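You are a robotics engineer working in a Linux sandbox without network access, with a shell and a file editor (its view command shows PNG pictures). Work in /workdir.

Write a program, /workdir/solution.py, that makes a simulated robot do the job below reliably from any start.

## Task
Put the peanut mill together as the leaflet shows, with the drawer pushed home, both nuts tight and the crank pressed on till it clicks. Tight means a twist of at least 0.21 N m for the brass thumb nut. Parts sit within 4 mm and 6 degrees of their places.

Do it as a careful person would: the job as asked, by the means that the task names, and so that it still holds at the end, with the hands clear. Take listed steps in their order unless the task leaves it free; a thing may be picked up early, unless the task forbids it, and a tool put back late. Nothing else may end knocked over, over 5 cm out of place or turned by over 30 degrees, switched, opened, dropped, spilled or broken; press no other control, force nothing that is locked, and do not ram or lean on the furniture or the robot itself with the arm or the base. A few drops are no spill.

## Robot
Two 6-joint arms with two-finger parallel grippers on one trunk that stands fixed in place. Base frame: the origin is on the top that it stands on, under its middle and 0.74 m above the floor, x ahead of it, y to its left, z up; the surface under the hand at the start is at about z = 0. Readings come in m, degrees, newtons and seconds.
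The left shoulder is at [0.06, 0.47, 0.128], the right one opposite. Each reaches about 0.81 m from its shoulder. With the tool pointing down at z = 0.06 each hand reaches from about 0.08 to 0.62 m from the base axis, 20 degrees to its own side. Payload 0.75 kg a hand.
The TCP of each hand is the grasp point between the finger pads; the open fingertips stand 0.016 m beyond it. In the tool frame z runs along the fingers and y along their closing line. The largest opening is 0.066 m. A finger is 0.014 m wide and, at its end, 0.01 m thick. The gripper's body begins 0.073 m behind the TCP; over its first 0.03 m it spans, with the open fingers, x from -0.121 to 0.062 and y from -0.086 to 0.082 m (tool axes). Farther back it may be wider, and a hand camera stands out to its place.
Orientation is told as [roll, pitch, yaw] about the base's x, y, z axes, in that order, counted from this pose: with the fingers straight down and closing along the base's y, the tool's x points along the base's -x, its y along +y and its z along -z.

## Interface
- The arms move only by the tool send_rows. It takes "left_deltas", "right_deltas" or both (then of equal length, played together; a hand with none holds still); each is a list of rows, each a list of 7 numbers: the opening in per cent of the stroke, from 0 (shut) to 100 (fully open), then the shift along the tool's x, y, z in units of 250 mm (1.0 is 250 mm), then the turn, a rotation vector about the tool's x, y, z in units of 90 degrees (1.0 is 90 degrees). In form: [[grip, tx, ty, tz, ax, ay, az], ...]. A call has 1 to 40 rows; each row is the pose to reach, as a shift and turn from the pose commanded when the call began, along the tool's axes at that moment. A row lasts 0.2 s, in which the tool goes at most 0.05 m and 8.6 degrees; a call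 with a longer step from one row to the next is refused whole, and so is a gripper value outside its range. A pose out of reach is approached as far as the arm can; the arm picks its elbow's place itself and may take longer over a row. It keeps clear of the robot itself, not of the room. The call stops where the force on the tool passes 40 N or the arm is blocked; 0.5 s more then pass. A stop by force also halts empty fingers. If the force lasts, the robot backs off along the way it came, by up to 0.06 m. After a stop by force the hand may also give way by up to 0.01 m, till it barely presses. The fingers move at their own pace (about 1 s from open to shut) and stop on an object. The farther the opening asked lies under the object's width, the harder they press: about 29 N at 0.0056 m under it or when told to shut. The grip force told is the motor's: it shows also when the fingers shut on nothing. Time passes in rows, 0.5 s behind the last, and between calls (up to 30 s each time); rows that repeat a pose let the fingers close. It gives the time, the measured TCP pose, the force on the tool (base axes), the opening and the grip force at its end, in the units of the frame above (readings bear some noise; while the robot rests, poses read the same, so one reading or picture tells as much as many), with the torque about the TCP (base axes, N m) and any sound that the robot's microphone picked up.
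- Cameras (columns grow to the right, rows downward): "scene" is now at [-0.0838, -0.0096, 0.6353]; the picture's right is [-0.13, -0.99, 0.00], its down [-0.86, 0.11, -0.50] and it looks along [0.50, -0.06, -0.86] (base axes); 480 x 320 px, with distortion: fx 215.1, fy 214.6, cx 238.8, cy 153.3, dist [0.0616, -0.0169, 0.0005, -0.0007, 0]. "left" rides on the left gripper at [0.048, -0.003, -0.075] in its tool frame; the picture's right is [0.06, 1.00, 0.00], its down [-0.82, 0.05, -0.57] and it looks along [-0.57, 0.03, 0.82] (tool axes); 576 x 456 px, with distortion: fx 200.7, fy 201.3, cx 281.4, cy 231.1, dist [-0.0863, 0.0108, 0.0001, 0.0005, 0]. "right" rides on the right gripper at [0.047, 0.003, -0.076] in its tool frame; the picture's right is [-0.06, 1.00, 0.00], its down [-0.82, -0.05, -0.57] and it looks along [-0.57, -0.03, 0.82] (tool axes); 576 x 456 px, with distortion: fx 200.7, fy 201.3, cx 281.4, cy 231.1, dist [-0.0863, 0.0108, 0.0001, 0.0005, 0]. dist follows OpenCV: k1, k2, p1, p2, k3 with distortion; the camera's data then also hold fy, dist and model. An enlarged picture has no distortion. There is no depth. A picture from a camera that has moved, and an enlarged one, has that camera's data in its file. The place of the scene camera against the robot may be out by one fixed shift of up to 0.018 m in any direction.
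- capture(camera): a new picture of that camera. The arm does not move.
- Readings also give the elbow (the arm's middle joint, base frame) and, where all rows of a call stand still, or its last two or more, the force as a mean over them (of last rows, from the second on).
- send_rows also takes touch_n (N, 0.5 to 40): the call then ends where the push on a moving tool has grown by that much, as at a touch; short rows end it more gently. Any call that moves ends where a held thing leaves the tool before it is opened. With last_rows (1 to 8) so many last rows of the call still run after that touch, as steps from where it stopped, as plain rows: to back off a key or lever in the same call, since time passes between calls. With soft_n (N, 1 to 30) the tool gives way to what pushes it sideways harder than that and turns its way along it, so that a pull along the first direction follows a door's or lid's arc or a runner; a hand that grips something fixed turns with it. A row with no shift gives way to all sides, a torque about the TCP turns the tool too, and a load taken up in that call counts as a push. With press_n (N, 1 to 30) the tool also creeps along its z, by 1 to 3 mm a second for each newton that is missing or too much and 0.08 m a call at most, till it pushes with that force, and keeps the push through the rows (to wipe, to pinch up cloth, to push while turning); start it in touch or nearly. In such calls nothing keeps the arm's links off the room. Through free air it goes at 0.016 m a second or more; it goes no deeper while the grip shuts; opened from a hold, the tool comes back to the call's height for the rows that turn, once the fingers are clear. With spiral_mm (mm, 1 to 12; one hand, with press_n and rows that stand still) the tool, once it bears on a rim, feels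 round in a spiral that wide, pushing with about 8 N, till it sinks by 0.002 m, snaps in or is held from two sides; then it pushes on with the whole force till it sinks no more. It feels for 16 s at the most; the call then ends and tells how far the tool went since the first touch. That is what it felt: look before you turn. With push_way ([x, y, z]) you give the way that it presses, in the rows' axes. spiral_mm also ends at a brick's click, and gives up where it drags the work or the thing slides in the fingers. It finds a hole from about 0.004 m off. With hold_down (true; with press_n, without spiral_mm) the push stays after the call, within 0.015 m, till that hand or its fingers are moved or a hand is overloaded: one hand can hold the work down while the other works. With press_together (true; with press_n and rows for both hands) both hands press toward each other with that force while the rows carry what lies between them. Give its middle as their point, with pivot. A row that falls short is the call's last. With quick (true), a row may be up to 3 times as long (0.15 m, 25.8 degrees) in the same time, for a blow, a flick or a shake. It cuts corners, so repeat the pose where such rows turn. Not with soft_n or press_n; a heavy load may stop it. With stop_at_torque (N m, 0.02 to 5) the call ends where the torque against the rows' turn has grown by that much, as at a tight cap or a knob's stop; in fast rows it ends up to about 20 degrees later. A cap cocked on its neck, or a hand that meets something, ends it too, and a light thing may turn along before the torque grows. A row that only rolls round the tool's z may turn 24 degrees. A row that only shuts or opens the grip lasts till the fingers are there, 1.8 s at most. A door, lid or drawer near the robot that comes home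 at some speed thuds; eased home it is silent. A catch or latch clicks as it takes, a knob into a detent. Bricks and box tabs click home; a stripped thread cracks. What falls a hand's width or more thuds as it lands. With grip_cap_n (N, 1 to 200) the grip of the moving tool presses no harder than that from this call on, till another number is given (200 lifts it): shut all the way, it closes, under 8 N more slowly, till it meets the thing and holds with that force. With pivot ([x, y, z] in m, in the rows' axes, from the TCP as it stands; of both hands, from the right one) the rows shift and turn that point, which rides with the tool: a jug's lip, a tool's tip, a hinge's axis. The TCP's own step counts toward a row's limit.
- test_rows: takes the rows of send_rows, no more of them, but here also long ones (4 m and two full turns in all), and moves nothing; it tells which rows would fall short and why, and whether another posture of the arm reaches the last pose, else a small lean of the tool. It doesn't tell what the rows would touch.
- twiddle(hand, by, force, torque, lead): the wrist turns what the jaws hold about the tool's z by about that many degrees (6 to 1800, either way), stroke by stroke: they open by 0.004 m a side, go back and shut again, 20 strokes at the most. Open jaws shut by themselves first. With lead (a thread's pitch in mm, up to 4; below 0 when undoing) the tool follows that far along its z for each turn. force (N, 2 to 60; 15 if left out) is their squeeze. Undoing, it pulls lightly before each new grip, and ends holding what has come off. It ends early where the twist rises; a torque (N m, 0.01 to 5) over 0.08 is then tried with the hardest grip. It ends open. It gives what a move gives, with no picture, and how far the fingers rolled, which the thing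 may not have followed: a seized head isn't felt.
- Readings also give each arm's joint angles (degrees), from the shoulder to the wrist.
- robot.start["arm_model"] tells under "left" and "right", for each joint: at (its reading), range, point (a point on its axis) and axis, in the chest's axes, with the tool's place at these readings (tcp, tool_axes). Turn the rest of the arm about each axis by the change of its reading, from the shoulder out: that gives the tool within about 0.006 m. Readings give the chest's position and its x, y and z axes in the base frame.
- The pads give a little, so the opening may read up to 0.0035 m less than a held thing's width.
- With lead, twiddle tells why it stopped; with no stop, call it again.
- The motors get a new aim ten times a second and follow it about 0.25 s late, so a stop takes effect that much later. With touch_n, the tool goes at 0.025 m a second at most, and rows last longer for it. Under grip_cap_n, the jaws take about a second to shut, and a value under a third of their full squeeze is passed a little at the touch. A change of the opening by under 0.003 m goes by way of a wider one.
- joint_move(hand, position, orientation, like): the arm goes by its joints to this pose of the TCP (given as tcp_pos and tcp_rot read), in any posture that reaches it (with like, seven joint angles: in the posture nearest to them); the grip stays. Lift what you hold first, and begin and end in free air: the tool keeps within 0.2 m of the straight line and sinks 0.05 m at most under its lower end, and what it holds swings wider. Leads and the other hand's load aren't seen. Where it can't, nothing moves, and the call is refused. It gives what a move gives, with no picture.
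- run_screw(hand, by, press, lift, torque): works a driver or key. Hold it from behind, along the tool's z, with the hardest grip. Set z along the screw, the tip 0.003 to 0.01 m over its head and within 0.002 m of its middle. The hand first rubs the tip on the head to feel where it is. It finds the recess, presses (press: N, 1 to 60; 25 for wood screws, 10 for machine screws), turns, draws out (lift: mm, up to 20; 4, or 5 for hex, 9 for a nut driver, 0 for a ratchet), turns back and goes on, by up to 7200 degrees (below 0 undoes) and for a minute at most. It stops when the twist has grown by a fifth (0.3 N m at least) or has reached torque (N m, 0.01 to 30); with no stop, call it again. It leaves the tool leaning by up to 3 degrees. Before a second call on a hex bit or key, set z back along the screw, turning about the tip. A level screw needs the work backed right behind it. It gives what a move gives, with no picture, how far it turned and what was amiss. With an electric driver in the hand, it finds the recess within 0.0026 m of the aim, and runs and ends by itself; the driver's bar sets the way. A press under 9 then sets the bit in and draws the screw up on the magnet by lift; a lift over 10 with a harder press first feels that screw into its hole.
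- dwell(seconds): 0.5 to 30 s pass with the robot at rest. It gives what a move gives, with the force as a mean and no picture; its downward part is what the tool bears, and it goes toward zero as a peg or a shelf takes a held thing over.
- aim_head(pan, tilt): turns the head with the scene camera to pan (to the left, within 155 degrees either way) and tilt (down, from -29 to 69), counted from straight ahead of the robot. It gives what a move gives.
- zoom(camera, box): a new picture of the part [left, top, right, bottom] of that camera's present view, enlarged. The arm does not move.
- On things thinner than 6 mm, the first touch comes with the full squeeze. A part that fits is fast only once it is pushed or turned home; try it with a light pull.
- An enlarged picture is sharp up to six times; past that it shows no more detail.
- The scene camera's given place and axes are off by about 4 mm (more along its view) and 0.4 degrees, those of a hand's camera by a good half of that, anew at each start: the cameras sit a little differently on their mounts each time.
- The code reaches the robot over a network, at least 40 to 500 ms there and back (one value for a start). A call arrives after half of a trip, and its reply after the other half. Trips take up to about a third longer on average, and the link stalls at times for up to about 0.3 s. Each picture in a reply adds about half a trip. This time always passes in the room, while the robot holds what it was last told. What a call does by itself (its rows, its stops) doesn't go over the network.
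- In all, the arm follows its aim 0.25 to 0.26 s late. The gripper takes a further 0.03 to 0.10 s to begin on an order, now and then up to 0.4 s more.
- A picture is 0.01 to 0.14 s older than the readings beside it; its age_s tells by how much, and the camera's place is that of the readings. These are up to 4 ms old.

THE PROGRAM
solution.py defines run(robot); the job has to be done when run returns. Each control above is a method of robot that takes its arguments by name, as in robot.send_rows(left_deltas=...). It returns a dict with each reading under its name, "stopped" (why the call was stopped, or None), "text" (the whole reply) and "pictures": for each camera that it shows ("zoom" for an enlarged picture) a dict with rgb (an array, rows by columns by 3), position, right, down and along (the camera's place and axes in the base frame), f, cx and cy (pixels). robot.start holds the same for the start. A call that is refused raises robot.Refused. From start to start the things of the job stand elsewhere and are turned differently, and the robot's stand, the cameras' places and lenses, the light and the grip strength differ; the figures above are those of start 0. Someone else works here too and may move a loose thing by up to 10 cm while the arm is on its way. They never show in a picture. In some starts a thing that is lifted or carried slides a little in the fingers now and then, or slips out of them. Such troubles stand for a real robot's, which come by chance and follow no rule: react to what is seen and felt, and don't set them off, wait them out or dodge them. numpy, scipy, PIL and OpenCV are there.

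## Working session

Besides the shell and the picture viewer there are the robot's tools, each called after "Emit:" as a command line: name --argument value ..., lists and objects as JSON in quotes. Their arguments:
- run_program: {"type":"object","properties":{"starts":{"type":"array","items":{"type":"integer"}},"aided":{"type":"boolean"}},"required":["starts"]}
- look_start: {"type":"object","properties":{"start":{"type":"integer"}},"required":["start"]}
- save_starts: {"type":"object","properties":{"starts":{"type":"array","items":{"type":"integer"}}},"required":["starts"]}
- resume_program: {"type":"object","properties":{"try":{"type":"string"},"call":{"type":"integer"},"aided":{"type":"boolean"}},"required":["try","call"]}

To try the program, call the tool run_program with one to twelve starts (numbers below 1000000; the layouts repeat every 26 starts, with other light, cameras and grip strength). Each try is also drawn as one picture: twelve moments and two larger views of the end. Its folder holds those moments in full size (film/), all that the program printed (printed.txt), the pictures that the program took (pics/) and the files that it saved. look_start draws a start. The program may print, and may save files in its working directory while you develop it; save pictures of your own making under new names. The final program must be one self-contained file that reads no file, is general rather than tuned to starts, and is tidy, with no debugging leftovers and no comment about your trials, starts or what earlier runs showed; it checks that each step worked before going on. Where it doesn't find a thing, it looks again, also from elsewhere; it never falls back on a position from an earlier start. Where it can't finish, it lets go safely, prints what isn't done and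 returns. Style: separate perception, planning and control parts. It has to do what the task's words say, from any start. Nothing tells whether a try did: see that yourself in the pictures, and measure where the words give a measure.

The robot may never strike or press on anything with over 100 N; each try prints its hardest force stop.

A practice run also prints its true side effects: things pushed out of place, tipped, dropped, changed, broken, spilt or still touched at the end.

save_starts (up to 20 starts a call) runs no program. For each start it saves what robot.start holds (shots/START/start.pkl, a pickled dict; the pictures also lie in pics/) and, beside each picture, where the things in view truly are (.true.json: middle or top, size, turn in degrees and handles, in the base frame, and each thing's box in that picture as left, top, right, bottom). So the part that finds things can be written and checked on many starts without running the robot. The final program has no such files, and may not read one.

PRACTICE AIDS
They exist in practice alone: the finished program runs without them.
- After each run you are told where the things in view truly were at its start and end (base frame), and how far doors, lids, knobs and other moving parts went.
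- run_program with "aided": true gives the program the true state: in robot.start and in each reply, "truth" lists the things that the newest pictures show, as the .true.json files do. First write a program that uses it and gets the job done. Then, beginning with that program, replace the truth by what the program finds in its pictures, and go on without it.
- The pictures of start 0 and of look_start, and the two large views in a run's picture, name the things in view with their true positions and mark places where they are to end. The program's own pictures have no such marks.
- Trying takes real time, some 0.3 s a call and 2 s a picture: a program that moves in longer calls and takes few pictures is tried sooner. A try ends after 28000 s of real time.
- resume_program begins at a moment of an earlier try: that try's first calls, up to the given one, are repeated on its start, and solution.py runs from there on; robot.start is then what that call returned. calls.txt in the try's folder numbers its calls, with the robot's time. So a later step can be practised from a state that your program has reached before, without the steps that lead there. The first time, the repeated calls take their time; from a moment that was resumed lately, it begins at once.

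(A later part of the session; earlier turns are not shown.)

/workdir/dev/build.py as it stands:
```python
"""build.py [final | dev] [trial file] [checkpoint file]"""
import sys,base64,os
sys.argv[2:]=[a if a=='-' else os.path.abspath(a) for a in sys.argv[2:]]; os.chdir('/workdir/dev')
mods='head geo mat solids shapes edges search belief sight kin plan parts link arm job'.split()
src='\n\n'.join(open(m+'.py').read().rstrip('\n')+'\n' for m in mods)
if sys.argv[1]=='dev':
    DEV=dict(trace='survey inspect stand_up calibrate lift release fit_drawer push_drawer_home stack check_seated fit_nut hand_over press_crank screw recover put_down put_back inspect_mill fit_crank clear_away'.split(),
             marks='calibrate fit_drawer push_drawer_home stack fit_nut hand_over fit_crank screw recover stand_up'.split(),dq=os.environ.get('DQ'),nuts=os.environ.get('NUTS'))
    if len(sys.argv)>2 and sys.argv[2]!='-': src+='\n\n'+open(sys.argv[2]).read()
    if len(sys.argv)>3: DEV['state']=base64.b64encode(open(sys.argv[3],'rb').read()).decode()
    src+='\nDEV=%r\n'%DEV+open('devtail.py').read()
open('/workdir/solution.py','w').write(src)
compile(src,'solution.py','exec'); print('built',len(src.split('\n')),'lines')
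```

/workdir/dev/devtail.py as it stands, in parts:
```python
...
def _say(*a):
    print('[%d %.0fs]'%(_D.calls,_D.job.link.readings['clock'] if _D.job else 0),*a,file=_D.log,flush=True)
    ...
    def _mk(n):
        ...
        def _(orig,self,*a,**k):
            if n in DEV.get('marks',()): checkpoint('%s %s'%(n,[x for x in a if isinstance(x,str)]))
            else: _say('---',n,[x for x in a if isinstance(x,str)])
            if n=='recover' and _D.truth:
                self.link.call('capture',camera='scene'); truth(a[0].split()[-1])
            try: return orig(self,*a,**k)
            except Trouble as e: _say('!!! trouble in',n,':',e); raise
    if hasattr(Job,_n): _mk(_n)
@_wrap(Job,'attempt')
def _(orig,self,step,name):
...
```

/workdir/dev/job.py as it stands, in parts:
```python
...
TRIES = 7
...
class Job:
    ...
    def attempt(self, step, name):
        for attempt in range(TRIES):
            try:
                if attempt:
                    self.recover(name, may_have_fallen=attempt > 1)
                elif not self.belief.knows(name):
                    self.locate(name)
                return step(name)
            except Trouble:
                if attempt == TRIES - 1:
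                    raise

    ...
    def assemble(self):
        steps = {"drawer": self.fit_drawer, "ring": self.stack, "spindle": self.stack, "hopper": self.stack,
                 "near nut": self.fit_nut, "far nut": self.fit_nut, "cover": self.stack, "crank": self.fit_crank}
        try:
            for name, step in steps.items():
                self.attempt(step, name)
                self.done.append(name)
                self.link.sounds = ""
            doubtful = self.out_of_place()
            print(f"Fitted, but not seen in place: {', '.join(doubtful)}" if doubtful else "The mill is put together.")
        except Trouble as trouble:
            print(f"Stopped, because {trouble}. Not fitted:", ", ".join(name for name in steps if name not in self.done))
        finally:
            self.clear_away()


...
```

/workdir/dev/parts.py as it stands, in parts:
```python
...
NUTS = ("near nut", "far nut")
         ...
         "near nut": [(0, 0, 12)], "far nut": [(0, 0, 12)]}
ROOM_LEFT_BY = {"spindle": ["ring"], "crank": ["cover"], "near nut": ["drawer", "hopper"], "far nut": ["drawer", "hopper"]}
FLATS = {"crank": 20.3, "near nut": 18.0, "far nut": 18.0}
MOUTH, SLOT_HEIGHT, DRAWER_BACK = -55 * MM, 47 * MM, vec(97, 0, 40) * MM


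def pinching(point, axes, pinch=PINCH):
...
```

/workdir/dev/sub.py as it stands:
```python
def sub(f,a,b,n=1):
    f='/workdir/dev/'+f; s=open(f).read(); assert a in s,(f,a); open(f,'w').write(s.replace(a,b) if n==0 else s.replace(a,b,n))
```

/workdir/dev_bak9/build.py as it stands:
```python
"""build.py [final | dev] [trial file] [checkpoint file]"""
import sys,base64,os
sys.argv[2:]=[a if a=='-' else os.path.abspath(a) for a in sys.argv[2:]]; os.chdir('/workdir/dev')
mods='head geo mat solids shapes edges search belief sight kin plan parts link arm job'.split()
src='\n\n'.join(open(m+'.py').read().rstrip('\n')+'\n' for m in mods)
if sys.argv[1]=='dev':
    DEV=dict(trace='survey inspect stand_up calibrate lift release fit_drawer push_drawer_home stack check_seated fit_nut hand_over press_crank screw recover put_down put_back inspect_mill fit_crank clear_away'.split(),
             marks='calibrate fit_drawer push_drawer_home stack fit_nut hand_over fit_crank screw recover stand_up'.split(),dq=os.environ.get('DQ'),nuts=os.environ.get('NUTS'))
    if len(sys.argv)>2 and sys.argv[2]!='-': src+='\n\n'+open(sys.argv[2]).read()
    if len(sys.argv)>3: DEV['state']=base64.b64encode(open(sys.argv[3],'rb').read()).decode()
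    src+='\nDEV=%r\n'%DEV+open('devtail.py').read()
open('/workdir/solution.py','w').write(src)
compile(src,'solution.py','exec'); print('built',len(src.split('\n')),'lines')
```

```bash
cd /workdir/dev; python3 - <<'E'
from sub import sub
sub('job.py','''            except Trouble:
                if attempt == TRIES - 1:''','''            except (Trouble, np.linalg.LinAlgError):
                if attempt == TRIES - 1:''')
sub('job.py','''        except Trouble as trouble:
            print(f"Stopped, because {trouble}. Not fitted:", ", ".join(name for name in steps if name not in self.done))
''','''        except Exception as trouble:
            print(f"Stopped: {trouble}. Not fitted:", ", ".join(name for name in steps if name not in self.done))
''')
sub('devtail.py','''            except Trouble as e: _say('!!! trouble in',n,':',e); raise
''','''            except Trouble as e: _say('!!! trouble in',n,':',e); raise
            except Exception as e: _say('!!! Error in',n,':',_tb.format_exc()); raise
''')
sub('parts.py','''ROOM_LEFT_BY = {"spindle": ["ring"], "crank": ["cover"], "near nut": ["drawer", "hopper"], "far nut": ["drawer", "hopper"]}
FLATS = {"crank": 20.3, "near nut": 18.0, "far nut": 18.0}
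''','''FLATS = {"crank": 20.3, "near nut": 18.0, "far nut": 18.0}
# The parts that are fitted earlier and so leave room in a tray to stand it up.
ROOM_LEFT_BY = {"spindle": ["ring"], "crank": ["cover"], **dict.fromkeys(NUTS, ["drawer", "hopper"])}
''')
E
sed -i "s/fit_crank clear_away'/fit_crank clear_away out_of_place'/" build.py; cd ..; python3 dev/build.py dev; awk 'length>120 {print FILENAME": "FNR": "length}' dev/{head,geo,mat,solids,shapes,edges,search,belief,sight,kin,plan,parts,link,arm,job}.py
```

```text
built 2373 lines
dev/mat.py: 45: 125
dev/arm.py: 77: 121
dev/job.py: 92: 121
dev/job.py: 248: 121
dev/job.py: 503: 121
dev/job.py: 505: 123
```

Emit:
run_program --starts '[78,83]' --aided true

```text
start 78: the program ran to its end; ended at 918 s after 284 calls; force stops 0; side effects: none; picture: runs/049_start78/film.png
truly, at the start (base frame, m): peanut mill body middle [0.223, 0.069, 0.063], turned -90.0 degrees; mill drawer middle [0.256, 0.291, 0.027], turned -88.0 degrees; grinding ring middle [0.053, -0.169, 0.015], turned -88.0 degrees; grinding spindle middle [0.157, -0.315, 0.063], turned -88.0 degrees; mill hopper middle [0.253, -0.221, 0.032], turned -88.0 degrees; hopper cover middle [0.152, -0.195, 0.017], turned -88.0 degrees; brass thumb nut middle [0.138, 0.319, 0.013], turned -88.0 degrees; brass thumb nut middle [0.14, 0.255, 0.013], turned -88.0 degrees; mill crank middle [0.065, -0.286, 0.031], turned -88.0 degrees; peanut mill leaflet middle [0.507, -0.04, 0.133], turned -92.0 degrees; mill parts tray middle [0.153, -0.235, 0.017], turned -88.0 degrees; drawer tray middle [0.224, 0.29, 0.007], turned -88.0 degrees; large pastry sheet middle [0.444, -0.42, 0.016]; blue pastry board middle [0.48, -0.42, 0.008],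 turned -90.0 degrees
truly, at the end (base frame, m): peanut mill body middle [0.223, 0.069, 0.063], turned -90.0 degrees; mill drawer middle [0.21, 0.07, 0.037], turned -90.0 degrees; grinding ring middle [0.233, 0.069, 0.085], turned -15.0 degrees; grinding spindle middle [0.232, 0.068, 0.135], turned -151.0 degrees; mill hopper middle [0.232, 0.068, 0.124], turned -90.0 degrees; hopper cover middle [0.232, 0.068, 0.158], turned -16.0 degrees; brass thumb nut middle [0.232, -0.013, 0.11], turned 107.0 degrees; brass thumb nut middle [0.233, 0.151, 0.11], turned -167.0 degrees; mill crank middle [0.233, 0.031, 0.206], turned -89.0 degrees; drawer tray middle [0.224, 0.29, 0.007], turned -88.0 degrees; large pastry sheet middle [0.444, -0.42, 0.016]; finished pastry roll middle [0.464, 0.44, 0.014], turned -87.0 degrees; blue pastry board middle [0.48, -0.42, 0.008], turned -90.0 degrees; small brown tray middle [0.495, 0.44, 0.011], turned -90.0 degrees; mill parts tray middle [0.153, -0.235, 0.017], turned -88.0 degrees; finished pastry roll middle [0.522, 0.44, 0.014], turned -94.0 degrees
The mill is put together.

start 83: the program ran to its end; ended at 1058 s after 327 calls; force stops 0; side effects: none; picture: runs/049_start83/film.png
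truly, at the start (base frame, m): peanut mill body middle [0.207, 0.044, 0.063], turned -82.0 degrees; mill drawer middle [0.173, 0.281, 0.027], turned -87.0 degrees; grinding ring middle [0.067, -0.161, 0.015], turned -91.0 degrees; grinding spindle middle [0.161, -0.313, 0.063], turned -91.0 degrees; mill hopper middle [0.263, -0.225, 0.032], turned -91.0 degrees; hopper cover middle [0.164, -0.193, 0.017], turned -91.0 degrees; brass thumb nut middle [0.054, 0.306, 0.013], turned -87.0 degrees; brass thumb nut middle [0.058, 0.242, 0.013], turned -87.0 degrees; mill crank middle [0.072, -0.278, 0.031], turned -91.0 degrees; peanut mill leaflet middle [0.494, 0.076, 0.133], turned -85.0 degrees; large pastry sheet middle [0.444, -0.42, 0.016]; blue pastry board middle [0.48, -0.42, 0.008], turned -90.0 degrees; mill parts tray middle [0.163, -0.233, 0.017], turned -91.0 degrees; drawer tray middle [0.141, 0.279, 0.007], turned -87.0 degrees
truly, at the end (base frame, m): peanut mill body middle [0.207, 0.044, 0.063], turned -82.0 degrees; mill drawer middle [0.195, 0.043, 0.037], turned -82.0 degrees; grinding ring middle [0.217, 0.044, 0.085], turned 160.0 degrees; grinding spindle middle [0.218, 0.045, 0.135], turned -154.0 degrees; mill hopper middle [0.217, 0.046, 0.124], turned -82.0 degrees; hopper cover middle [0.218, 0.045, 0.158], turned -18.0 degrees; brass thumb nut middle [0.229, -0.036, 0.11], turned 92.0 degrees; brass thumb nut middle [0.205, 0.126, 0.11], turned -155.0 degrees; mill crank middle [0.223, 0.009, 0.206], turned -82.0 degrees; finished pastry roll middle [0.465, 0.44, 0.014], turned -87.0 degrees; large pastry sheet middle [0.444, -0.42, 0.016]; small brown tray middle [0.495, 0.44, 0.011], turned -90.0 degrees; blue pastry board middle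 [0.48, -0.42, 0.008], turned -90.0 degrees; mill parts tray middle [0.163, -0.233, 0.017], turned -91.0 degrees; drawer tray middle [0.141, 0.279, 0.007], turned -87.0 degrees; finished pastry roll middle [0.523, 0.44, 0.014], turned -94.0 degrees
The mill is put together.
```

Emit:
run_program --starts '[79,80,81,82,84,85,86,87,88,89,90]' --aided true

```text
start 79: the program ran to its end; ended at 962 s after 293 calls; force stops 0; side effects: none; picture: runs/050_start79/film.png
truly, at the start (base frame, m): peanut mill body middle [0.236, 0.06, 0.063], turned -77.0 degrees; mill drawer middle [0.214, 0.291, 0.027], turned -85.0 degrees; grinding ring middle [0.067, -0.158, 0.015], turned -98.0 degrees; grinding spindle middle [0.144, -0.32, 0.063], turned -98.0 degrees; mill hopper middle [0.255, -0.244, 0.032], turned -98.0 degrees; hopper cover middle [0.16, -0.201, 0.017], turned -98.0 degrees; brass thumb nut middle [0.095, 0.313, 0.013], turned -85.0 degrees; brass thumb nut middle [0.1, 0.249, 0.013], turned -85.0 degrees; mill crank middle [0.06, -0.275, 0.031], turned -98.0 degrees; peanut mill leaflet middle [0.453, 0.084, 0.133], turned -90.0 degrees; mill parts tray middle [0.155, -0.241, 0.017], turned -98.0 degrees; drawer tray middle [0.182, 0.288, 0.007], turned -85.0 degrees; large pastry sheet middle [0.444, -0.42, 0.016]; blue pastry board middle [0.48, -0.42, 0.008], turned -90.0 degrees
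truly, at the end (base frame, m): peanut mill body middle [0.236, 0.06, 0.063], turned -77.0 degrees; mill drawer middle [0.224, 0.055, 0.037], turned -77.0 degrees; grinding ring middle [0.245, 0.062, 0.085], turned -27.0 degrees; grinding spindle middle [0.246, 0.061, 0.135], turned 152.0 degrees; mill hopper middle [0.246, 0.063, 0.124], turned -77.0 degrees; hopper cover middle [0.246, 0.062, 0.158], turned -27.0 degrees; brass thumb nut middle [0.264, -0.018, 0.11], turned 89.0 degrees; brass thumb nut middle [0.227, 0.142, 0.11], turned -148.0 degrees; mill crank middle [0.254, 0.026, 0.206], turned -78.0 degrees; large pastry sheet middle [0.444, -0.42, 0.016]; finished pastry roll middle [0.465, 0.44, 0.014], turned -87.0 degrees; drawer tray middle [0.182, 0.288, 0.007], turned -85.0 degrees; blue pastry board middle [0.48, -0.42, 0.008], turned -90.0 degrees; mill parts tray middle [0.155, -0.241, 0.017], turned -98.0 degrees; small brown tray middle [0.495, 0.44, 0.011], turned -90.0 degrees; finished pastry roll middle [0.523, 0.44, 0.014], turned -94.0 degrees
The mill is put together.

start 80: the program ran to its end; ended at 1004 s after 288 calls; force stops 0; side effects: none; picture: runs/050_start80/film.png
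truly, at the start (base frame, m): peanut mill body middle [0.244, 0.037, 0.063], turned -99.0 degrees; mill drawer middle [0.15, 0.311, 0.027], turned -86.0 degrees; grinding ring middle [0.052, -0.17, 0.015], turned -90.0 degrees; grinding spindle middle [0.15, -0.32, 0.063], turned -90.0 degrees; mill hopper middle [0.25, -0.23, 0.032], turned -90.0 degrees; hopper cover middle [0.15, -0.2, 0.017], turned -90.0 degrees; brass thumb nut middle [0.031, 0.335, 0.013], turned -86.0 degrees; brass thumb nut middle [0.036, 0.271, 0.013], turned -86.0 degrees; mill crank middle [0.06, -0.287, 0.031], turned -90.0 degrees; peanut mill leaflet middle [0.513, 0.0, 0.133], turned -94.0 degrees; mill parts tray middle [0.15, -0.24, 0.017], turned -90.0 degrees; large pastry sheet middle [0.444, -0.42, 0.016]; blue pastry board middle [0.48, -0.42, 0.008], turned -90.0 degrees; drawer tray middle [0.118, 0.308, 0.007], turned -86.0 degrees
truly, at the end (base frame, m): peanut mill body middle [0.244, 0.037, 0.063], turned -99.0 degrees; mill drawer middle [0.232, 0.041, 0.037], turned -99.0 degrees; grinding ring middle [0.253, 0.035, 0.085], turned -20.0 degrees; grinding spindle middle [0.254, 0.035, 0.135], turned 39.0 degrees; mill hopper middle [0.254, 0.035, 0.124], turned -99.0 degrees; hopper cover middle [0.254, 0.035, 0.158], turned -21.0 degrees; brass thumb nut middle [0.241, -0.045, 0.11], turned 114.0 degrees; brass thumb nut middle [0.267, 0.116, 0.11], turned -175.0 degrees; mill crank middle [0.248, -0.001, 0.206], turned -99.0 degrees; large pastry sheet middle [0.444, -0.42, 0.016]; finished pastry roll middle [0.465, 0.44, 0.014], turned -87.0 degrees; blue pastry board middle [0.48, -0.42, 0.008], turned -90.0 degrees; mill parts tray middle [0.15, -0.24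, 0.017], turned -90.0 degrees; small brown tray middle [0.495, 0.44, 0.011], turned -90.0 degrees; drawer tray middle [0.118, 0.308, 0.007], turned -86.0 degrees; finished pastry roll middle [0.523, 0.44, 0.014], turned -94.0 degrees
The mill is put together.

start 81: the program ran to its end; ended at 999 s after 277 calls; force stops 0; side effects: none; picture: runs/050_start81/film.png
truly, at the start (base frame, m): peanut mill body middle [0.226, 0.03, 0.063], turned -95.0 degrees; mill drawer middle [0.129, 0.293, 0.027], turned -90.0 degrees; grinding ring middle [0.052, -0.17, 0.015], turned -90.0 degrees; grinding spindle middle [0.15, -0.32, 0.063], turned -90.0 degrees; mill hopper middle [0.25, -0.23, 0.032], turned -90.0 degrees; hopper cover middle [0.15, -0.2, 0.017], turned -90.0 degrees; brass thumb nut middle [0.012, 0.324, 0.013], turned -90.0 degrees; brass thumb nut middle [0.012, 0.26, 0.013], turned -90.0 degrees; mill crank middle [0.06, -0.287, 0.031], turned -90.0 degrees; finished pastry roll middle [0.464, 0.44, 0.014], turned -87.0 degrees; small brown tray middle [0.495, 0.44, 0.011], turned -90.0 degrees; mill parts tray middle [0.15, -0.24, 0.017], turned -90.0 degrees; large pastry sheet middle [0.444, -0.42, 0.016]; finished pastry roll middle [0.522, 0.44, 0.014], turned -94.0 degrees; blue pastry board middle [0.48, -0.42, 0.008], turned -90.0 degrees; drawer tray middle [0.097, 0.293, 0.007], turned -90.0 degrees
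truly, at the end (base frame, m): peanut mill body middle [0.226, 0.03, 0.063], turned -95.0 degrees; mill drawer middle [0.214, 0.033, 0.037], turned -95.0 degrees; grinding ring middle [0.236, 0.03, 0.085], turned -20.0 degrees; grinding spindle middle [0.236, 0.03, 0.135], turned 41.0 degrees; mill hopper middle [0.237, 0.03, 0.124], turned -95.0 degrees; hopper cover middle [0.237, 0.03, 0.158], turned -19.0 degrees; brass thumb nut middle [0.229, -0.052, 0.11], turned 115.0 degrees; brass thumb nut middle [0.243, 0.111, 0.11], turned -172.0 degrees; mill crank middle [0.233, -0.006, 0.207], turned -94.0 degrees; large pastry sheet middle [0.444, -0.42, 0.016]; finished pastry roll middle [0.464, 0.44, 0.014], turned -87.0 degrees; blue pastry board middle [0.48, -0.42, 0.008], turned -90.0 degrees; mill parts tray middle [0.15, -0.24, 0.017], turned -90.0 degrees; small brown tray middle [0.495, 0.44, 0.011], turned -90.0 degrees; finished pastry roll middle [0.522, 0.44, 0.014], turned -94.0 degrees; drawer tray middle [0.097, 0.293, 0.007], turned -90.0 degrees
The mill is put together.

start 82: the program ran to its end; ended at 1337 s after 381 calls; force stops 0; side effects: none; picture: runs/050_start82/film.png
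truly, at the start (base frame, m): peanut mill body middle [0.223, 0.073, 0.063], turned -93.0 degrees; mill drawer middle [0.244, 0.319, 0.027], turned -84.0 degrees; grinding ring middle [0.06, -0.163, 0.015], turned -87.0 degrees; grinding spindle middle [0.165, -0.309, 0.063], turned -87.0 degrees; mill hopper middle [0.261, -0.214, 0.032], turned -87.0 degrees; hopper cover middle [0.159, -0.189, 0.017], turned -87.0 degrees; brass thumb nut middle [0.124, 0.338, 0.013], turned -84.0 degrees; brass thumb nut middle [0.131, 0.275, 0.013], turned -84.0 degrees; mill crank middle [0.073, -0.28, 0.031], turned -87.0 degrees; peanut mill leaflet middle [0.508, 0.047, 0.133], turned -94.0 degrees; mill parts tray middle [0.161, -0.229, 0.017], turned -87.0 degrees; large pastry sheet middle [0.444, -0.42, 0.016]; drawer tray middle [0.212, 0.316, 0.007], turned -84.0 degrees; blue pastry board middle [0.48, -0.42, 0.008], turned -90.0 degrees
truly, at the end (base frame, m): peanut mill body middle [0.223, 0.073, 0.063], turned -93.0 degrees; mill drawer middle [0.211, 0.075, 0.037], turned -93.0 degrees; grinding ring middle [0.233, 0.073, 0.085], turned -150.0 degrees; grinding spindle middle [0.233, 0.072, 0.135], turned -151.0 degrees; mill hopper middle [0.234, 0.073, 0.124], turned -93.0 degrees; hopper cover middle [0.233, 0.072, 0.158], turned -15.0 degrees; brass thumb nut middle [0.23, -0.009, 0.11], turned 0.0 degrees; brass thumb nut middle [0.237, 0.154, 0.11], turned -153.0 degrees; mill crank middle [0.231, 0.035, 0.206], turned -92.0 degrees; drawer tray middle [0.212, 0.315, 0.007], turned -84.0 degrees; large pastry sheet middle [0.444, -0.42, 0.016]; finished pastry roll middle [0.465, 0.44, 0.014], turned -87.0 degrees; blue pastry board middle [0.48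, -0.42, 0.008], turned -90.0 degrees; mill parts tray middle [0.161, -0.229, 0.017], turned -87.0 degrees; small brown tray middle [0.495, 0.44, 0.011], turned -90.0 degrees; finished pastry roll middle [0.523, 0.44, 0.014], turned -94.0 degrees
The mill is put together.

start 84: the program ran to its end; ended at 906 s after 277 calls; force stops 0; side effects: none; picture: runs/050_start84/film.png
truly, at the start (base frame, m): peanut mill body middle [0.234, 0.06, 0.063], turned -99.0 degrees; mill drawer middle [0.262, 0.312, 0.027], turned -86.0 degrees; grinding ring middle [0.036, -0.164, 0.015], turned -88.0 degrees; grinding spindle middle [0.14, -0.31, 0.063], turned -88.0 degrees; mill hopper middle [0.237, -0.216, 0.032], turned -88.0 degrees; hopper cover middle [0.136, -0.19, 0.017], turned -88.0 degrees; brass thumb nut middle [0.143, 0.335, 0.013], turned -86.0 degrees; brass thumb nut middle [0.148, 0.272, 0.013], turned -86.0 degrees; mill crank middle [0.049, -0.28, 0.031], turned -88.0 degrees; peanut mill leaflet middle [0.523, 0.06, 0.133], turned -92.0 degrees; mill parts tray middle [0.137, -0.23, 0.017], turned -88.0 degrees; large pastry sheet middle [0.444, -0.42, 0.016]; drawer tray middle [0.23, 0.31, 0.007], turned -86.0 degrees; blue pastry board middle [0.48, -0.42, 0.008], turned -90.0 degrees
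truly, at the end (base frame, m): peanut mill body middle [0.234, 0.06, 0.063], turned -99.0 degrees; mill drawer middle [0.222, 0.063, 0.037], turned -99.0 degrees; grinding ring middle [0.245, 0.059, 0.085], turned -16.0 degrees; grinding spindle middle [0.244, 0.058, 0.135], turned 165.0 degrees; mill hopper middle [0.245, 0.059, 0.124], turned -99.0 degrees; hopper cover middle [0.244, 0.058, 0.158], turned -16.0 degrees; brass thumb nut middle [0.231, -0.023, 0.11], turned 53.0 degrees; brass thumb nut middle [0.258, 0.139, 0.11], turned -175.0 degrees; mill crank middle [0.238, 0.022, 0.206], turned -99.0 degrees; drawer tray middle [0.23, 0.31, 0.007], turned -86.0 degrees; large pastry sheet middle [0.444, -0.42, 0.016]; finished pastry roll middle [0.465, 0.44, 0.014], turned -87.0 degrees; blue pastry board middle [0.48, -0.42, 0.008], turned -90.0 degrees; small brown tray middle [0.495, 0.44, 0.011], turned -90.0 degrees; finished pastry roll middle [0.523, 0.44, 0.014], turned -94.0 degrees; mill parts tray middle [0.137, -0.23, 0.017], turned -88.0 degrees
The mill is put together.

start 85: the program ran to its end; ended at 1028 s after 287 calls; force stops 0; side effects: none; picture: runs/050_start85/film.png
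truly, at the start (base frame, m): peanut mill body middle [0.238, 0.037, 0.063], turned -100.0 degrees; mill drawer middle [0.261, 0.286, 0.027], turned -95.0 degrees; grinding ring middle [0.052, -0.17, 0.015], turned -90.0 degrees; grinding spindle middle [0.15, -0.32, 0.063], turned -90.0 degrees; mill hopper middle [0.25, -0.23, 0.032], turned -90.0 degrees; hopper cover middle [0.15, -0.2, 0.017], turned -90.0 degrees; brass thumb nut middle [0.148, 0.329, 0.013], turned -95.0 degrees; brass thumb nut middle [0.142, 0.265, 0.013], turned -95.0 degrees; mill crank middle [0.06, -0.287, 0.031], turned -90.0 degrees; finished pastry roll middle [0.465, 0.44, 0.014], turned -87.0 degrees; large pastry sheet middle [0.444, -0.42, 0.016]; small brown tray middle [0.495, 0.44, 0.011], turned -90.0 degrees; finished pastry roll middle [0.523, 0.44, 0.014], turned -94.0 degrees; blue pastry board middle [0.48, -0.42, 0.008], turned -90.0 degrees; drawer tray middle [0.229, 0.289, 0.007], turned -95.0 degrees; mill parts tray middle [0.15, -0.24, 0.017], turned -90.0 degrees
truly, at the end (base frame, m): peanut mill body middle [0.238, 0.037, 0.063], turned -100.0 degrees; mill drawer middle [0.226, 0.04, 0.037], turned -100.0 degrees; grinding ring middle [0.248, 0.034, 0.085], turned -21.0 degrees; grinding spindle middle [0.247, 0.034, 0.135], turned 41.0 degrees; mill hopper middle [0.247, 0.035, 0.124], turned -100.0 degrees; hopper cover middle [0.247, 0.034, 0.158], turned -20.0 degrees; brass thumb nut middle [0.234, -0.046, 0.11], turned 23.0 degrees; brass thumb nut middle [0.262, 0.116, 0.11], turned 154.0 degrees; mill crank middle [0.241, -0.002, 0.206], turned -99.0 degrees; drawer tray middle [0.229, 0.289, 0.007], turned -95.0 degrees; large pastry sheet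 middle [0.444, -0.42, 0.016]; finished pastry roll middle [0.465, 0.44, 0.014], turned -87.0 degrees; blue pastry board middle [0.48, -0.42, 0.008], turned -90.0 degrees; mill parts tray middle [0.15, -0.24, 0.017], turned -90.0 degrees; small brown tray middle [0.495, 0.44, 0.011], turned -90.0 degrees; finished pastry roll middle [0.523, 0.44, 0.014], turned -94.0 degrees
The mill is put together.

start 86: the program ran to its end; ended at 977 s after 294 calls; force stops 0; side effects: none; picture: runs/050_start86/film.png
truly, at the start (base frame, m): peanut mill body middle [0.241, 0.064, 0.063], turned -96.0 degrees; mill drawer middle [0.128, 0.303, 0.027], turned -88.0 degrees; grinding ring middle [0.07, -0.163, 0.015], turned -85.0 degrees; grinding spindle middle [0.18, -0.304, 0.063], turned -85.0 degrees; mill hopper middle [0.272, -0.206, 0.032], turned -85.0 degrees; hopper cover middle [0.17, -0.184, 0.017], turned -85.0 degrees; brass thumb nut middle [0.01, 0.33, 0.013], turned -88.0 degrees; brass thumb nut middle [0.012, 0.266, 0.013], turned -88.0 degrees; mill crank middle [0.087, -0.279, 0.031], turned -85.0 degrees; peanut mill leaflet middle [0.513, 0.001, 0.133], turned -92.0 degrees; mill parts tray middle [0.173, -0.224, 0.017], turned -85.0 degrees; large pastry sheet middle [0.444, -0.42, 0.016]; blue pastry board middle [0.48, -0.42, 0.008], turned -90.0 degrees; drawer tray middle [0.096, 0.302, 0.007], turned -88.0 degrees
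truly, at the end (base frame, m): peanut mill body middle [0.241, 0.064, 0.063], turned -96.0 degrees; mill drawer middle [0.229, 0.066, 0.037], turned -96.0 degrees; grinding ring middle [0.252, 0.063, 0.085], turned -12.0 degrees; grinding spindle middle [0.251, 0.063, 0.135], turned -136.0 degrees; mill hopper middle [0.252, 0.064, 0.124], turned -96.0 degrees; hopper cover middle [0.251, 0.063, 0.158], turned -14.0 degrees; brass thumb nut middle [0.242, -0.019, 0.11], turned 116.0 degrees; brass thumb nut middle [0.26, 0.144, 0.11], turned -154.0 degrees; mill crank middle [0.248, 0.027, 0.207], turned -95.0 degrees; large pastry sheet middle [0.444, -0.42, 0.016]; finished pastry roll middle [0.465, 0.44, 0.014], turned -87.0 degrees; mill parts tray middle [0.173, -0.224, 0.017], turned -85.0 degrees; blue pastry board middle [0.48, -0.42, 0.008], turned -90.0 degrees; small brown tray middle [0.495, 0.44, 0.011], turned -90.0 degrees; drawer tray middle [0.096, 0.301, 0.007], turned -88.0 degrees; finished pastry roll middle [0.523, 0.44, 0.014], turned -94.0 degrees
The mill is put together.

start 87: the program ran to its end; ended at 930 s after 290 calls; force stops 0; side effects: none; picture: runs/050_start87/film.png
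truly, at the start (base frame, m): peanut mill body middle [0.234, 0.051, 0.063], turned -103.0 degrees; mill drawer middle [0.228, 0.317, 0.027], turned -81.0 degrees; grinding ring middle [0.052, -0.17, 0.015], turned -90.0 degrees; grinding spindle middle [0.15, -0.32, 0.063], turned -90.0 degrees; mill hopper middle [0.25, -0.23, 0.032], turned -90.0 degrees; hopper cover middle [0.15, -0.2, 0.017], turned -90.0 degrees; brass thumb nut middle [0.107, 0.33, 0.013], turned -81.0 degrees; brass thumb nut middle [0.118, 0.267, 0.013], turned -81.0 degrees; mill crank middle [0.06, -0.287, 0.031], turned -90.0 degrees; finished pastry roll middle [0.464, 0.44, 0.014], turned -87.0 degrees; small brown tray middle [0.495, 0.44, 0.011], turned -90.0 degrees; finished pastry roll middle [0.522, 0.44, 0.014], turned -94.0 degrees; mill parts tray middle [0.15, -0.24, 0.017], turned -90.0 degrees; large pastry sheet middle [0.444, -0.42, 0.016]; blue pastry board middle [0.48, -0.42, 0.008], turned -90.0 degrees; drawer tray middle [0.196, 0.312, 0.007], turned -81.0 degrees
truly, at the end (base frame, m): peanut mill body middle [0.234, 0.051, 0.063], turned -103.0 degrees; mill drawer middle [0.222, 0.055, 0.037], turned -103.0 degrees; grinding ring middle [0.244, 0.048, 0.085], turned -19.0 degrees; grinding spindle middle [0.243, 0.048, 0.135], turned 40.0 degrees; mill hopper middle [0.244, 0.049, 0.124], turned -103.0 degrees; hopper cover middle [0.244, 0.048, 0.158], turned -20.0 degrees; brass thumb nut middle [0.226, -0.031, 0.11], turned 79.0 degrees; brass thumb nut middle [0.262, 0.129, 0.11], turned -168.0 degrees; mill crank middle [0.235, 0.012, 0.206], turned -102.0 degrees; drawer tray middle [0.197, 0.312, 0.007], turned -81.0 degrees; large pastry sheet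 middle [0.444, -0.42, 0.016]; finished pastry roll middle [0.464, 0.44, 0.014], turned -87.0 degrees; blue pastry board middle [0.48, -0.42, 0.008], turned -90.0 degrees; mill parts tray middle [0.15, -0.24, 0.017], turned -90.0 degrees; small brown tray middle [0.495, 0.44, 0.011], turned -90.0 degrees; finished pastry roll middle [0.522, 0.44, 0.014], turned -94.0 degrees
The mill is put together.

start 88: the program ran to its end; ended at 964 s after 290 calls; force stops 0; side effects: none; picture: runs/050_start88/film.png
truly, at the start (base frame, m): peanut mill body middle [0.233, 0.058, 0.063], turned -105.0 degrees; mill drawer middle [0.163, 0.283, 0.027], turned -88.0 degrees; grinding ring middle [0.045, -0.159, 0.015], turned -92.0 degrees; grinding spindle middle [0.137, -0.313, 0.063], turned -92.0 degrees; mill hopper middle [0.24, -0.227, 0.032], turned -92.0 degrees; hopper cover middle [0.142, -0.193, 0.017], turned -92.0 degrees; brass thumb nut middle [0.045, 0.312, 0.013], turned -88.0 degrees; brass thumb nut middle [0.047, 0.248, 0.013], turned -88.0 degrees; mill crank middle [0.048, -0.276, 0.031], turned -92.0 degrees; peanut mill leaflet middle [0.504, 0.04, 0.133], turned -93.0 degrees; large pastry sheet middle [0.444, -0.42, 0.016]; mill parts tray middle [0.14, -0.233, 0.017], turned -92.0 degrees; blue pastry board middle [0.48, -0.42, 0.008], turned -90.0 degrees; drawer tray middle [0.131, 0.282, 0.007], turned -88.0 degrees
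truly, at the end (base frame, m): peanut mill body middle [0.233, 0.058, 0.063], turned -105.0 degrees; mill drawer middle [0.221, 0.063, 0.037], turned -105.0 degrees; grinding ring middle [0.242, 0.055, 0.085], turned -21.0 degrees; grinding spindle middle [0.242, 0.055, 0.135], turned 158.0 degrees; mill hopper middle [0.242, 0.056, 0.124], turned -105.0 degrees; hopper cover middle [0.242, 0.055, 0.158], turned -21.0 degrees; brass thumb nut middle [0.221, -0.024, 0.11], turned 73.0 degrees; brass thumb nut middle [0.264, 0.135, 0.11], turned -180.0 degrees; mill crank middle [0.232, 0.019, 0.206], turned -105.0 degrees; large pastry sheet middle [0.444, -0.42, 0.016]; finished pastry roll middle [0.465, 0.44, 0.014], turned -87.0 degrees; blue pastry board middle [0.48, -0.42, 0.008], turned -90.0 degrees; small brown tray middle [0.495, 0.44, 0.011], turned -90.0 degrees; drawer tray middle [0.131, 0.282, 0.007], turned -88.0 degrees; mill parts tray middle [0.14, -0.233, 0.017], turned -92.0 degrees; finished pastry roll middle [0.523, 0.44, 0.014], turned -94.0 degrees
The mill is put together.

start 89: the program ran to its end; ended at 959 s after 278 calls; force stops 0; side effects: none; picture: runs/050_start89/film.png
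truly, at the start (base frame, m): peanut mill body middle [0.227, 0.034, 0.063], turned -89.0 degrees; mill drawer middle [0.241, 0.302, 0.027], turned -99.0 degrees; grinding ring middle [0.057, -0.166, 0.015], turned -93.0 degrees; grinding spindle middle [0.148, -0.321, 0.063], turned -93.0 degrees; mill hopper middle [0.252, -0.235, 0.032], turned -93.0 degrees; hopper cover middle [0.153, -0.201, 0.017], turned -93.0 degrees; brass thumb nut middle [0.131, 0.353, 0.013], turned -99.0 degrees; brass thumb nut middle [0.12, 0.289, 0.013], turned -99.0 degrees; mill crank middle [0.059, -0.283, 0.031], turned -93.0 degrees; peanut mill leaflet middle [0.516, 0.01, 0.133], turned -86.0 degrees; mill parts tray middle [0.152, -0.241, 0.017], turned -93.0 degrees; large pastry sheet middle [0.444, -0.42, 0.016]; blue pastry board middle [0.48, -0.42, 0.008], turned -90.0 degrees; drawer tray middle [0.209, 0.307, 0.007], turned -99.0 degrees
truly, at the end (base frame, m): peanut mill body middle [0.227, 0.034, 0.063], turned -89.0 degrees; mill drawer middle [0.215, 0.035, 0.037], turned -89.0 degrees; grinding ring middle [0.237, 0.033, 0.085], turned -22.0 degrees; grinding spindle middle [0.237, 0.034, 0.135], turned 38.0 degrees; mill hopper middle [0.237, 0.034, 0.124], turned -89.0 degrees; hopper cover middle [0.237, 0.033, 0.158], turned -23.0 degrees; brass thumb nut middle [0.239, -0.048, 0.11], turned 46.0 degrees; brass thumb nut middle [0.236, 0.116, 0.11], turned -173.0 degrees; mill crank middle [0.238, -0.002, 0.206], turned -88.0 degrees; drawer tray middle [0.209, 0.307, 0.007], turned -99.0 degrees; large pastry sheet middle [0.444, -0.42, 0.016]; finished pastry roll middle [0.465, 0.44, 0.014], turned -87.0 degrees; blue pastry board middle [0.48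, -0.42, 0.008], turned -90.0 degrees; mill parts tray middle [0.152, -0.241, 0.017], turned -93.0 degrees; small brown tray middle [0.495, 0.44, 0.011], turned -90.0 degrees; finished pastry roll middle [0.523, 0.44, 0.014], turned -94.0 degrees
The mill is put together.

start 90: the program ran to its end; ended at 1134 s after 285 calls; force stops 0; side effects: none; picture: runs/050_start90/film.png
truly, at the start (base frame, m): peanut mill body middle [0.219, 0.062, 0.063], turned -100.0 degrees; mill drawer middle [0.177, 0.317, 0.027], turned -80.0 degrees; grinding ring middle [0.044, -0.16, 0.015], turned -86.0 degrees; grinding spindle middle [0.151, -0.303, 0.063], turned -86.0 degrees; mill hopper middle [0.245, -0.207, 0.032], turned -86.0 degrees; hopper cover middle [0.143, -0.184, 0.017], turned -86.0 degrees; brass thumb nut middle [0.056, 0.328, 0.013], turned -80.0 degrees; brass thumb nut middle [0.068, 0.265, 0.013], turned -80.0 degrees; mill crank middle [0.059, -0.277, 0.031], turned -86.0 degrees; peanut mill leaflet middle [0.508, -0.039, 0.133], turned -95.0 degrees; large pastry sheet middle [0.444, -0.42, 0.016]; mill parts tray middle [0.146, -0.224, 0.017], turned -86.0 degrees; blue pastry board middle [0.48, -0.42, 0.008], turned -90.0 degrees; drawer tray middle [0.146, 0.311, 0.007], turned -80.0 degrees
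truly, at the end (base frame, m): peanut mill body middle [0.219, 0.062, 0.063], turned -100.0 degrees; mill drawer middle [0.207, 0.065, 0.037], turned -100.0 degrees; grinding ring middle [0.23, 0.061, 0.085], turned -13.0 degrees; grinding spindle middle [0.229, 0.059, 0.135], turned -149.0 degrees; mill hopper middle [0.23, 0.06, 0.124], turned -100.0 degrees; hopper cover middle [0.229, 0.059, 0.158], turned -14.0 degrees; brass thumb nut middle [0.216, -0.021, 0.11], turned 120.0 degrees; brass thumb nut middle [0.243, 0.141, 0.11], turned -162.0 degrees; mill crank middle [0.223, 0.023, 0.206], turned -99.0 degrees; large pastry sheet middle [0.444, -0.42, 0.016]; finished pastry roll middle [0.465, 0.44, 0.014], turned -87.0 degrees; blue pastry board middle [0.48, -0.42, 0.008], turned -90.0 degrees; drawer tray middle [0.146, 0.312, 0.007], turned -80.0 degrees; small brown tray middle [0.495, 0.44, 0.011], turned -90.0 degrees; finished pastry roll middle [0.523, 0.44, 0.014], turned -94.0 degrees; mill parts tray middle [0.146, -0.224, 0.017], turned -86.0 degrees
The mill is put together.
```

```bash
cd /workdir; for r in runs/049* runs/050*; do echo "== $r"; grep -a '!!!\|DROP\|apart\|righting\|out of reach\|Error\|heard' $r/log.txt | cut -c1-170; done
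```

```text
== runs/049_start78
[271 895s]     send_rows {} heard: snap 
[278 914s] !!! trouble in check_seated : the crank does not sit in its place
[278 914s] !!! trouble in fit_crank : the crank does not sit in its place
== runs/049_start83
[65 196s] !!! trouble in stack : the right arm was stopped: stopped in row 11 (right hand): the held thing left the tool; the commanded pose is now the measured one
[76 229s]  apart ring [  64. -161.   15.] 0.87/0 0.87/0 0.86/0 0.86/0 0.86/0 0.86/0 0.59/25 0.59/25 0.43/23
[214 680s] !!! trouble in lift : the right arm was stopped: stopped in row 7 (right hand): the held thing left the tool; the commanded pose is now the measured one
[214 680s] !!! trouble in hand_over : the right arm was stopped: stopped in row 7 (right hand): the held thing left the tool; the commanded pose is now the measured one
[214 680s] !!! trouble in fit_nut : the right arm was stopped: stopped in row 7 (right hand): the held thing left the tool; the commanded pose is now the measured one
[225 718s]  apart far nut [ 90. -40.  12.] 0.79/1 0.72/178 0.59/97 0.53/87 0.52/94 0.49/95 0.49/87 0.48/94 0.48/94 0.47/91 0.46/94 0.46/88 0.44/88 0.43/87 0.39/89 0.35/91
[320 1042s]     send_rows {} heard: snap 
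== runs/050_start79
[285 942s]     send_rows {} heard: snap 
== runs/050_start80
[281 987s]     send_rows {} heard: snap 
== runs/050_start81
[270 979s]     send_rows {} heard: snap 
== runs/050_start82
[62 180s] !!! trouble in lift : the right arm was stopped: stopped in row 7 (right hand): the held thing left the tool; the commanded pose is now the measured one
[62 180s] !!! trouble in stack : the right arm was stopped: stopped in row 7 (right hand): the held thing left the tool; the commanded pose is now the measured one
[73 219s]  apart ring [  62. -161.   15.] 0.86/0 0.86/0 0.86/0 0.85/0 0.85/0 0.60/22 0.56/24 0.51/28 0.51/27
[193 645s] !!! trouble in put_down : the left arm was stopped: stopped in row 1 (left hand): the held thing left the tool; the commanded pose is now the measured one
[193 645s] !!! trouble in hand_over : the left arm was stopped: stopped in row 1 (left hand): the held thing left the tool; the commanded pose is now the measured one
[193 645s] !!! trouble in fit_nut : the left arm was stopped: stopped in row 1 (left hand): the held thing left the tool; the commanded pose is now the measured one
[204 678s]  apart far nut [103. 332.  18.] 0.76/89 0.61/89 0.54/91 0.48/1 0.41/90 0.41/94 0.41/88 0.38/89 0.36/171 0.36/88 0.35/89 0.34/88 0.34/90 0.33/87 0.29/89 0.27/93
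[205 678s]  righting left [ 71. -26. 157.   2.  49.   1.] [ 44. -11. 145.   2.  46.  -6.] [218.5 322.8  17.1] [ 101.9   38.8 -104.4]
[231 784s]  apart far nut [220. 304.  18.] 0.79/89 0.52/91 0.45/3 0.45/88 0.44/177 0.42/95 0.37/102 0.35/92 0.33/90 0.32/88 0.32/86 0.32/93 0.32/91 0.30/94 0.29/90 0.28/8
[232 784s]  righting left [ 73.   0. 141. -35.  58. -43.] [   7.    3.  147.   48.   62. -148.] [212.4 317.6   5.5] [  12.4    7.2 -119.6]
[257 898s]  apart far nut [214. 316.  13.] 0.78/1 0.57/175 0.57/87 0.56/88 0.55/89 0.50/94 0.49/87 0.49/91 0.48/85 0.46/93 0.45/87 0.43/91 0.42/90 0.41/91 0.40/88 0.39/91
[368 1312s]     send_rows {} heard: snap 
[375 1331s] !!! trouble in check_seated : the crank does not sit in its place
[375 1331s] !!! trouble in fit_crank : the crank does not sit in its place
== runs/050_start84
[270 888s]     send_rows {} heard: snap 
== runs/050_start85
[280 1008s]     send_rows {} heard: snap 
== runs/050_start86
[287 958s]     send_rows {} heard: snap 
== runs/050_start87
[277 905s]     send_rows {} heard: snap 
[284 922s] !!! trouble in check_seated : the crank does not sit in its place
[284 922s] !!! trouble in fit_crank : the crank does not sit in its place
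== runs/050_start88
[125 359s] !!! trouble in lift : the near nut is not where it was
[125 359s] !!! trouble in hand_over : the near nut is not where it was
[125 359s] !!! trouble in fit_nut : the near nut is not where it was
[277 938s]     send_rows {} heard: snap 
[284 956s] !!! trouble in check_seated : the crank does not sit in its place
[284 956s] !!! trouble in fit_crank : the crank does not sit in its place
== runs/050_start89
[271 939s]     send_rows {} heard: snap 
== runs/050_start90
[98 387s] !!! trouble in lift : the hopper is not where it was
[98 387s] !!! trouble in stack : the hopper is not where it was
[277 1111s]     send_rows {} heard: snap 
```

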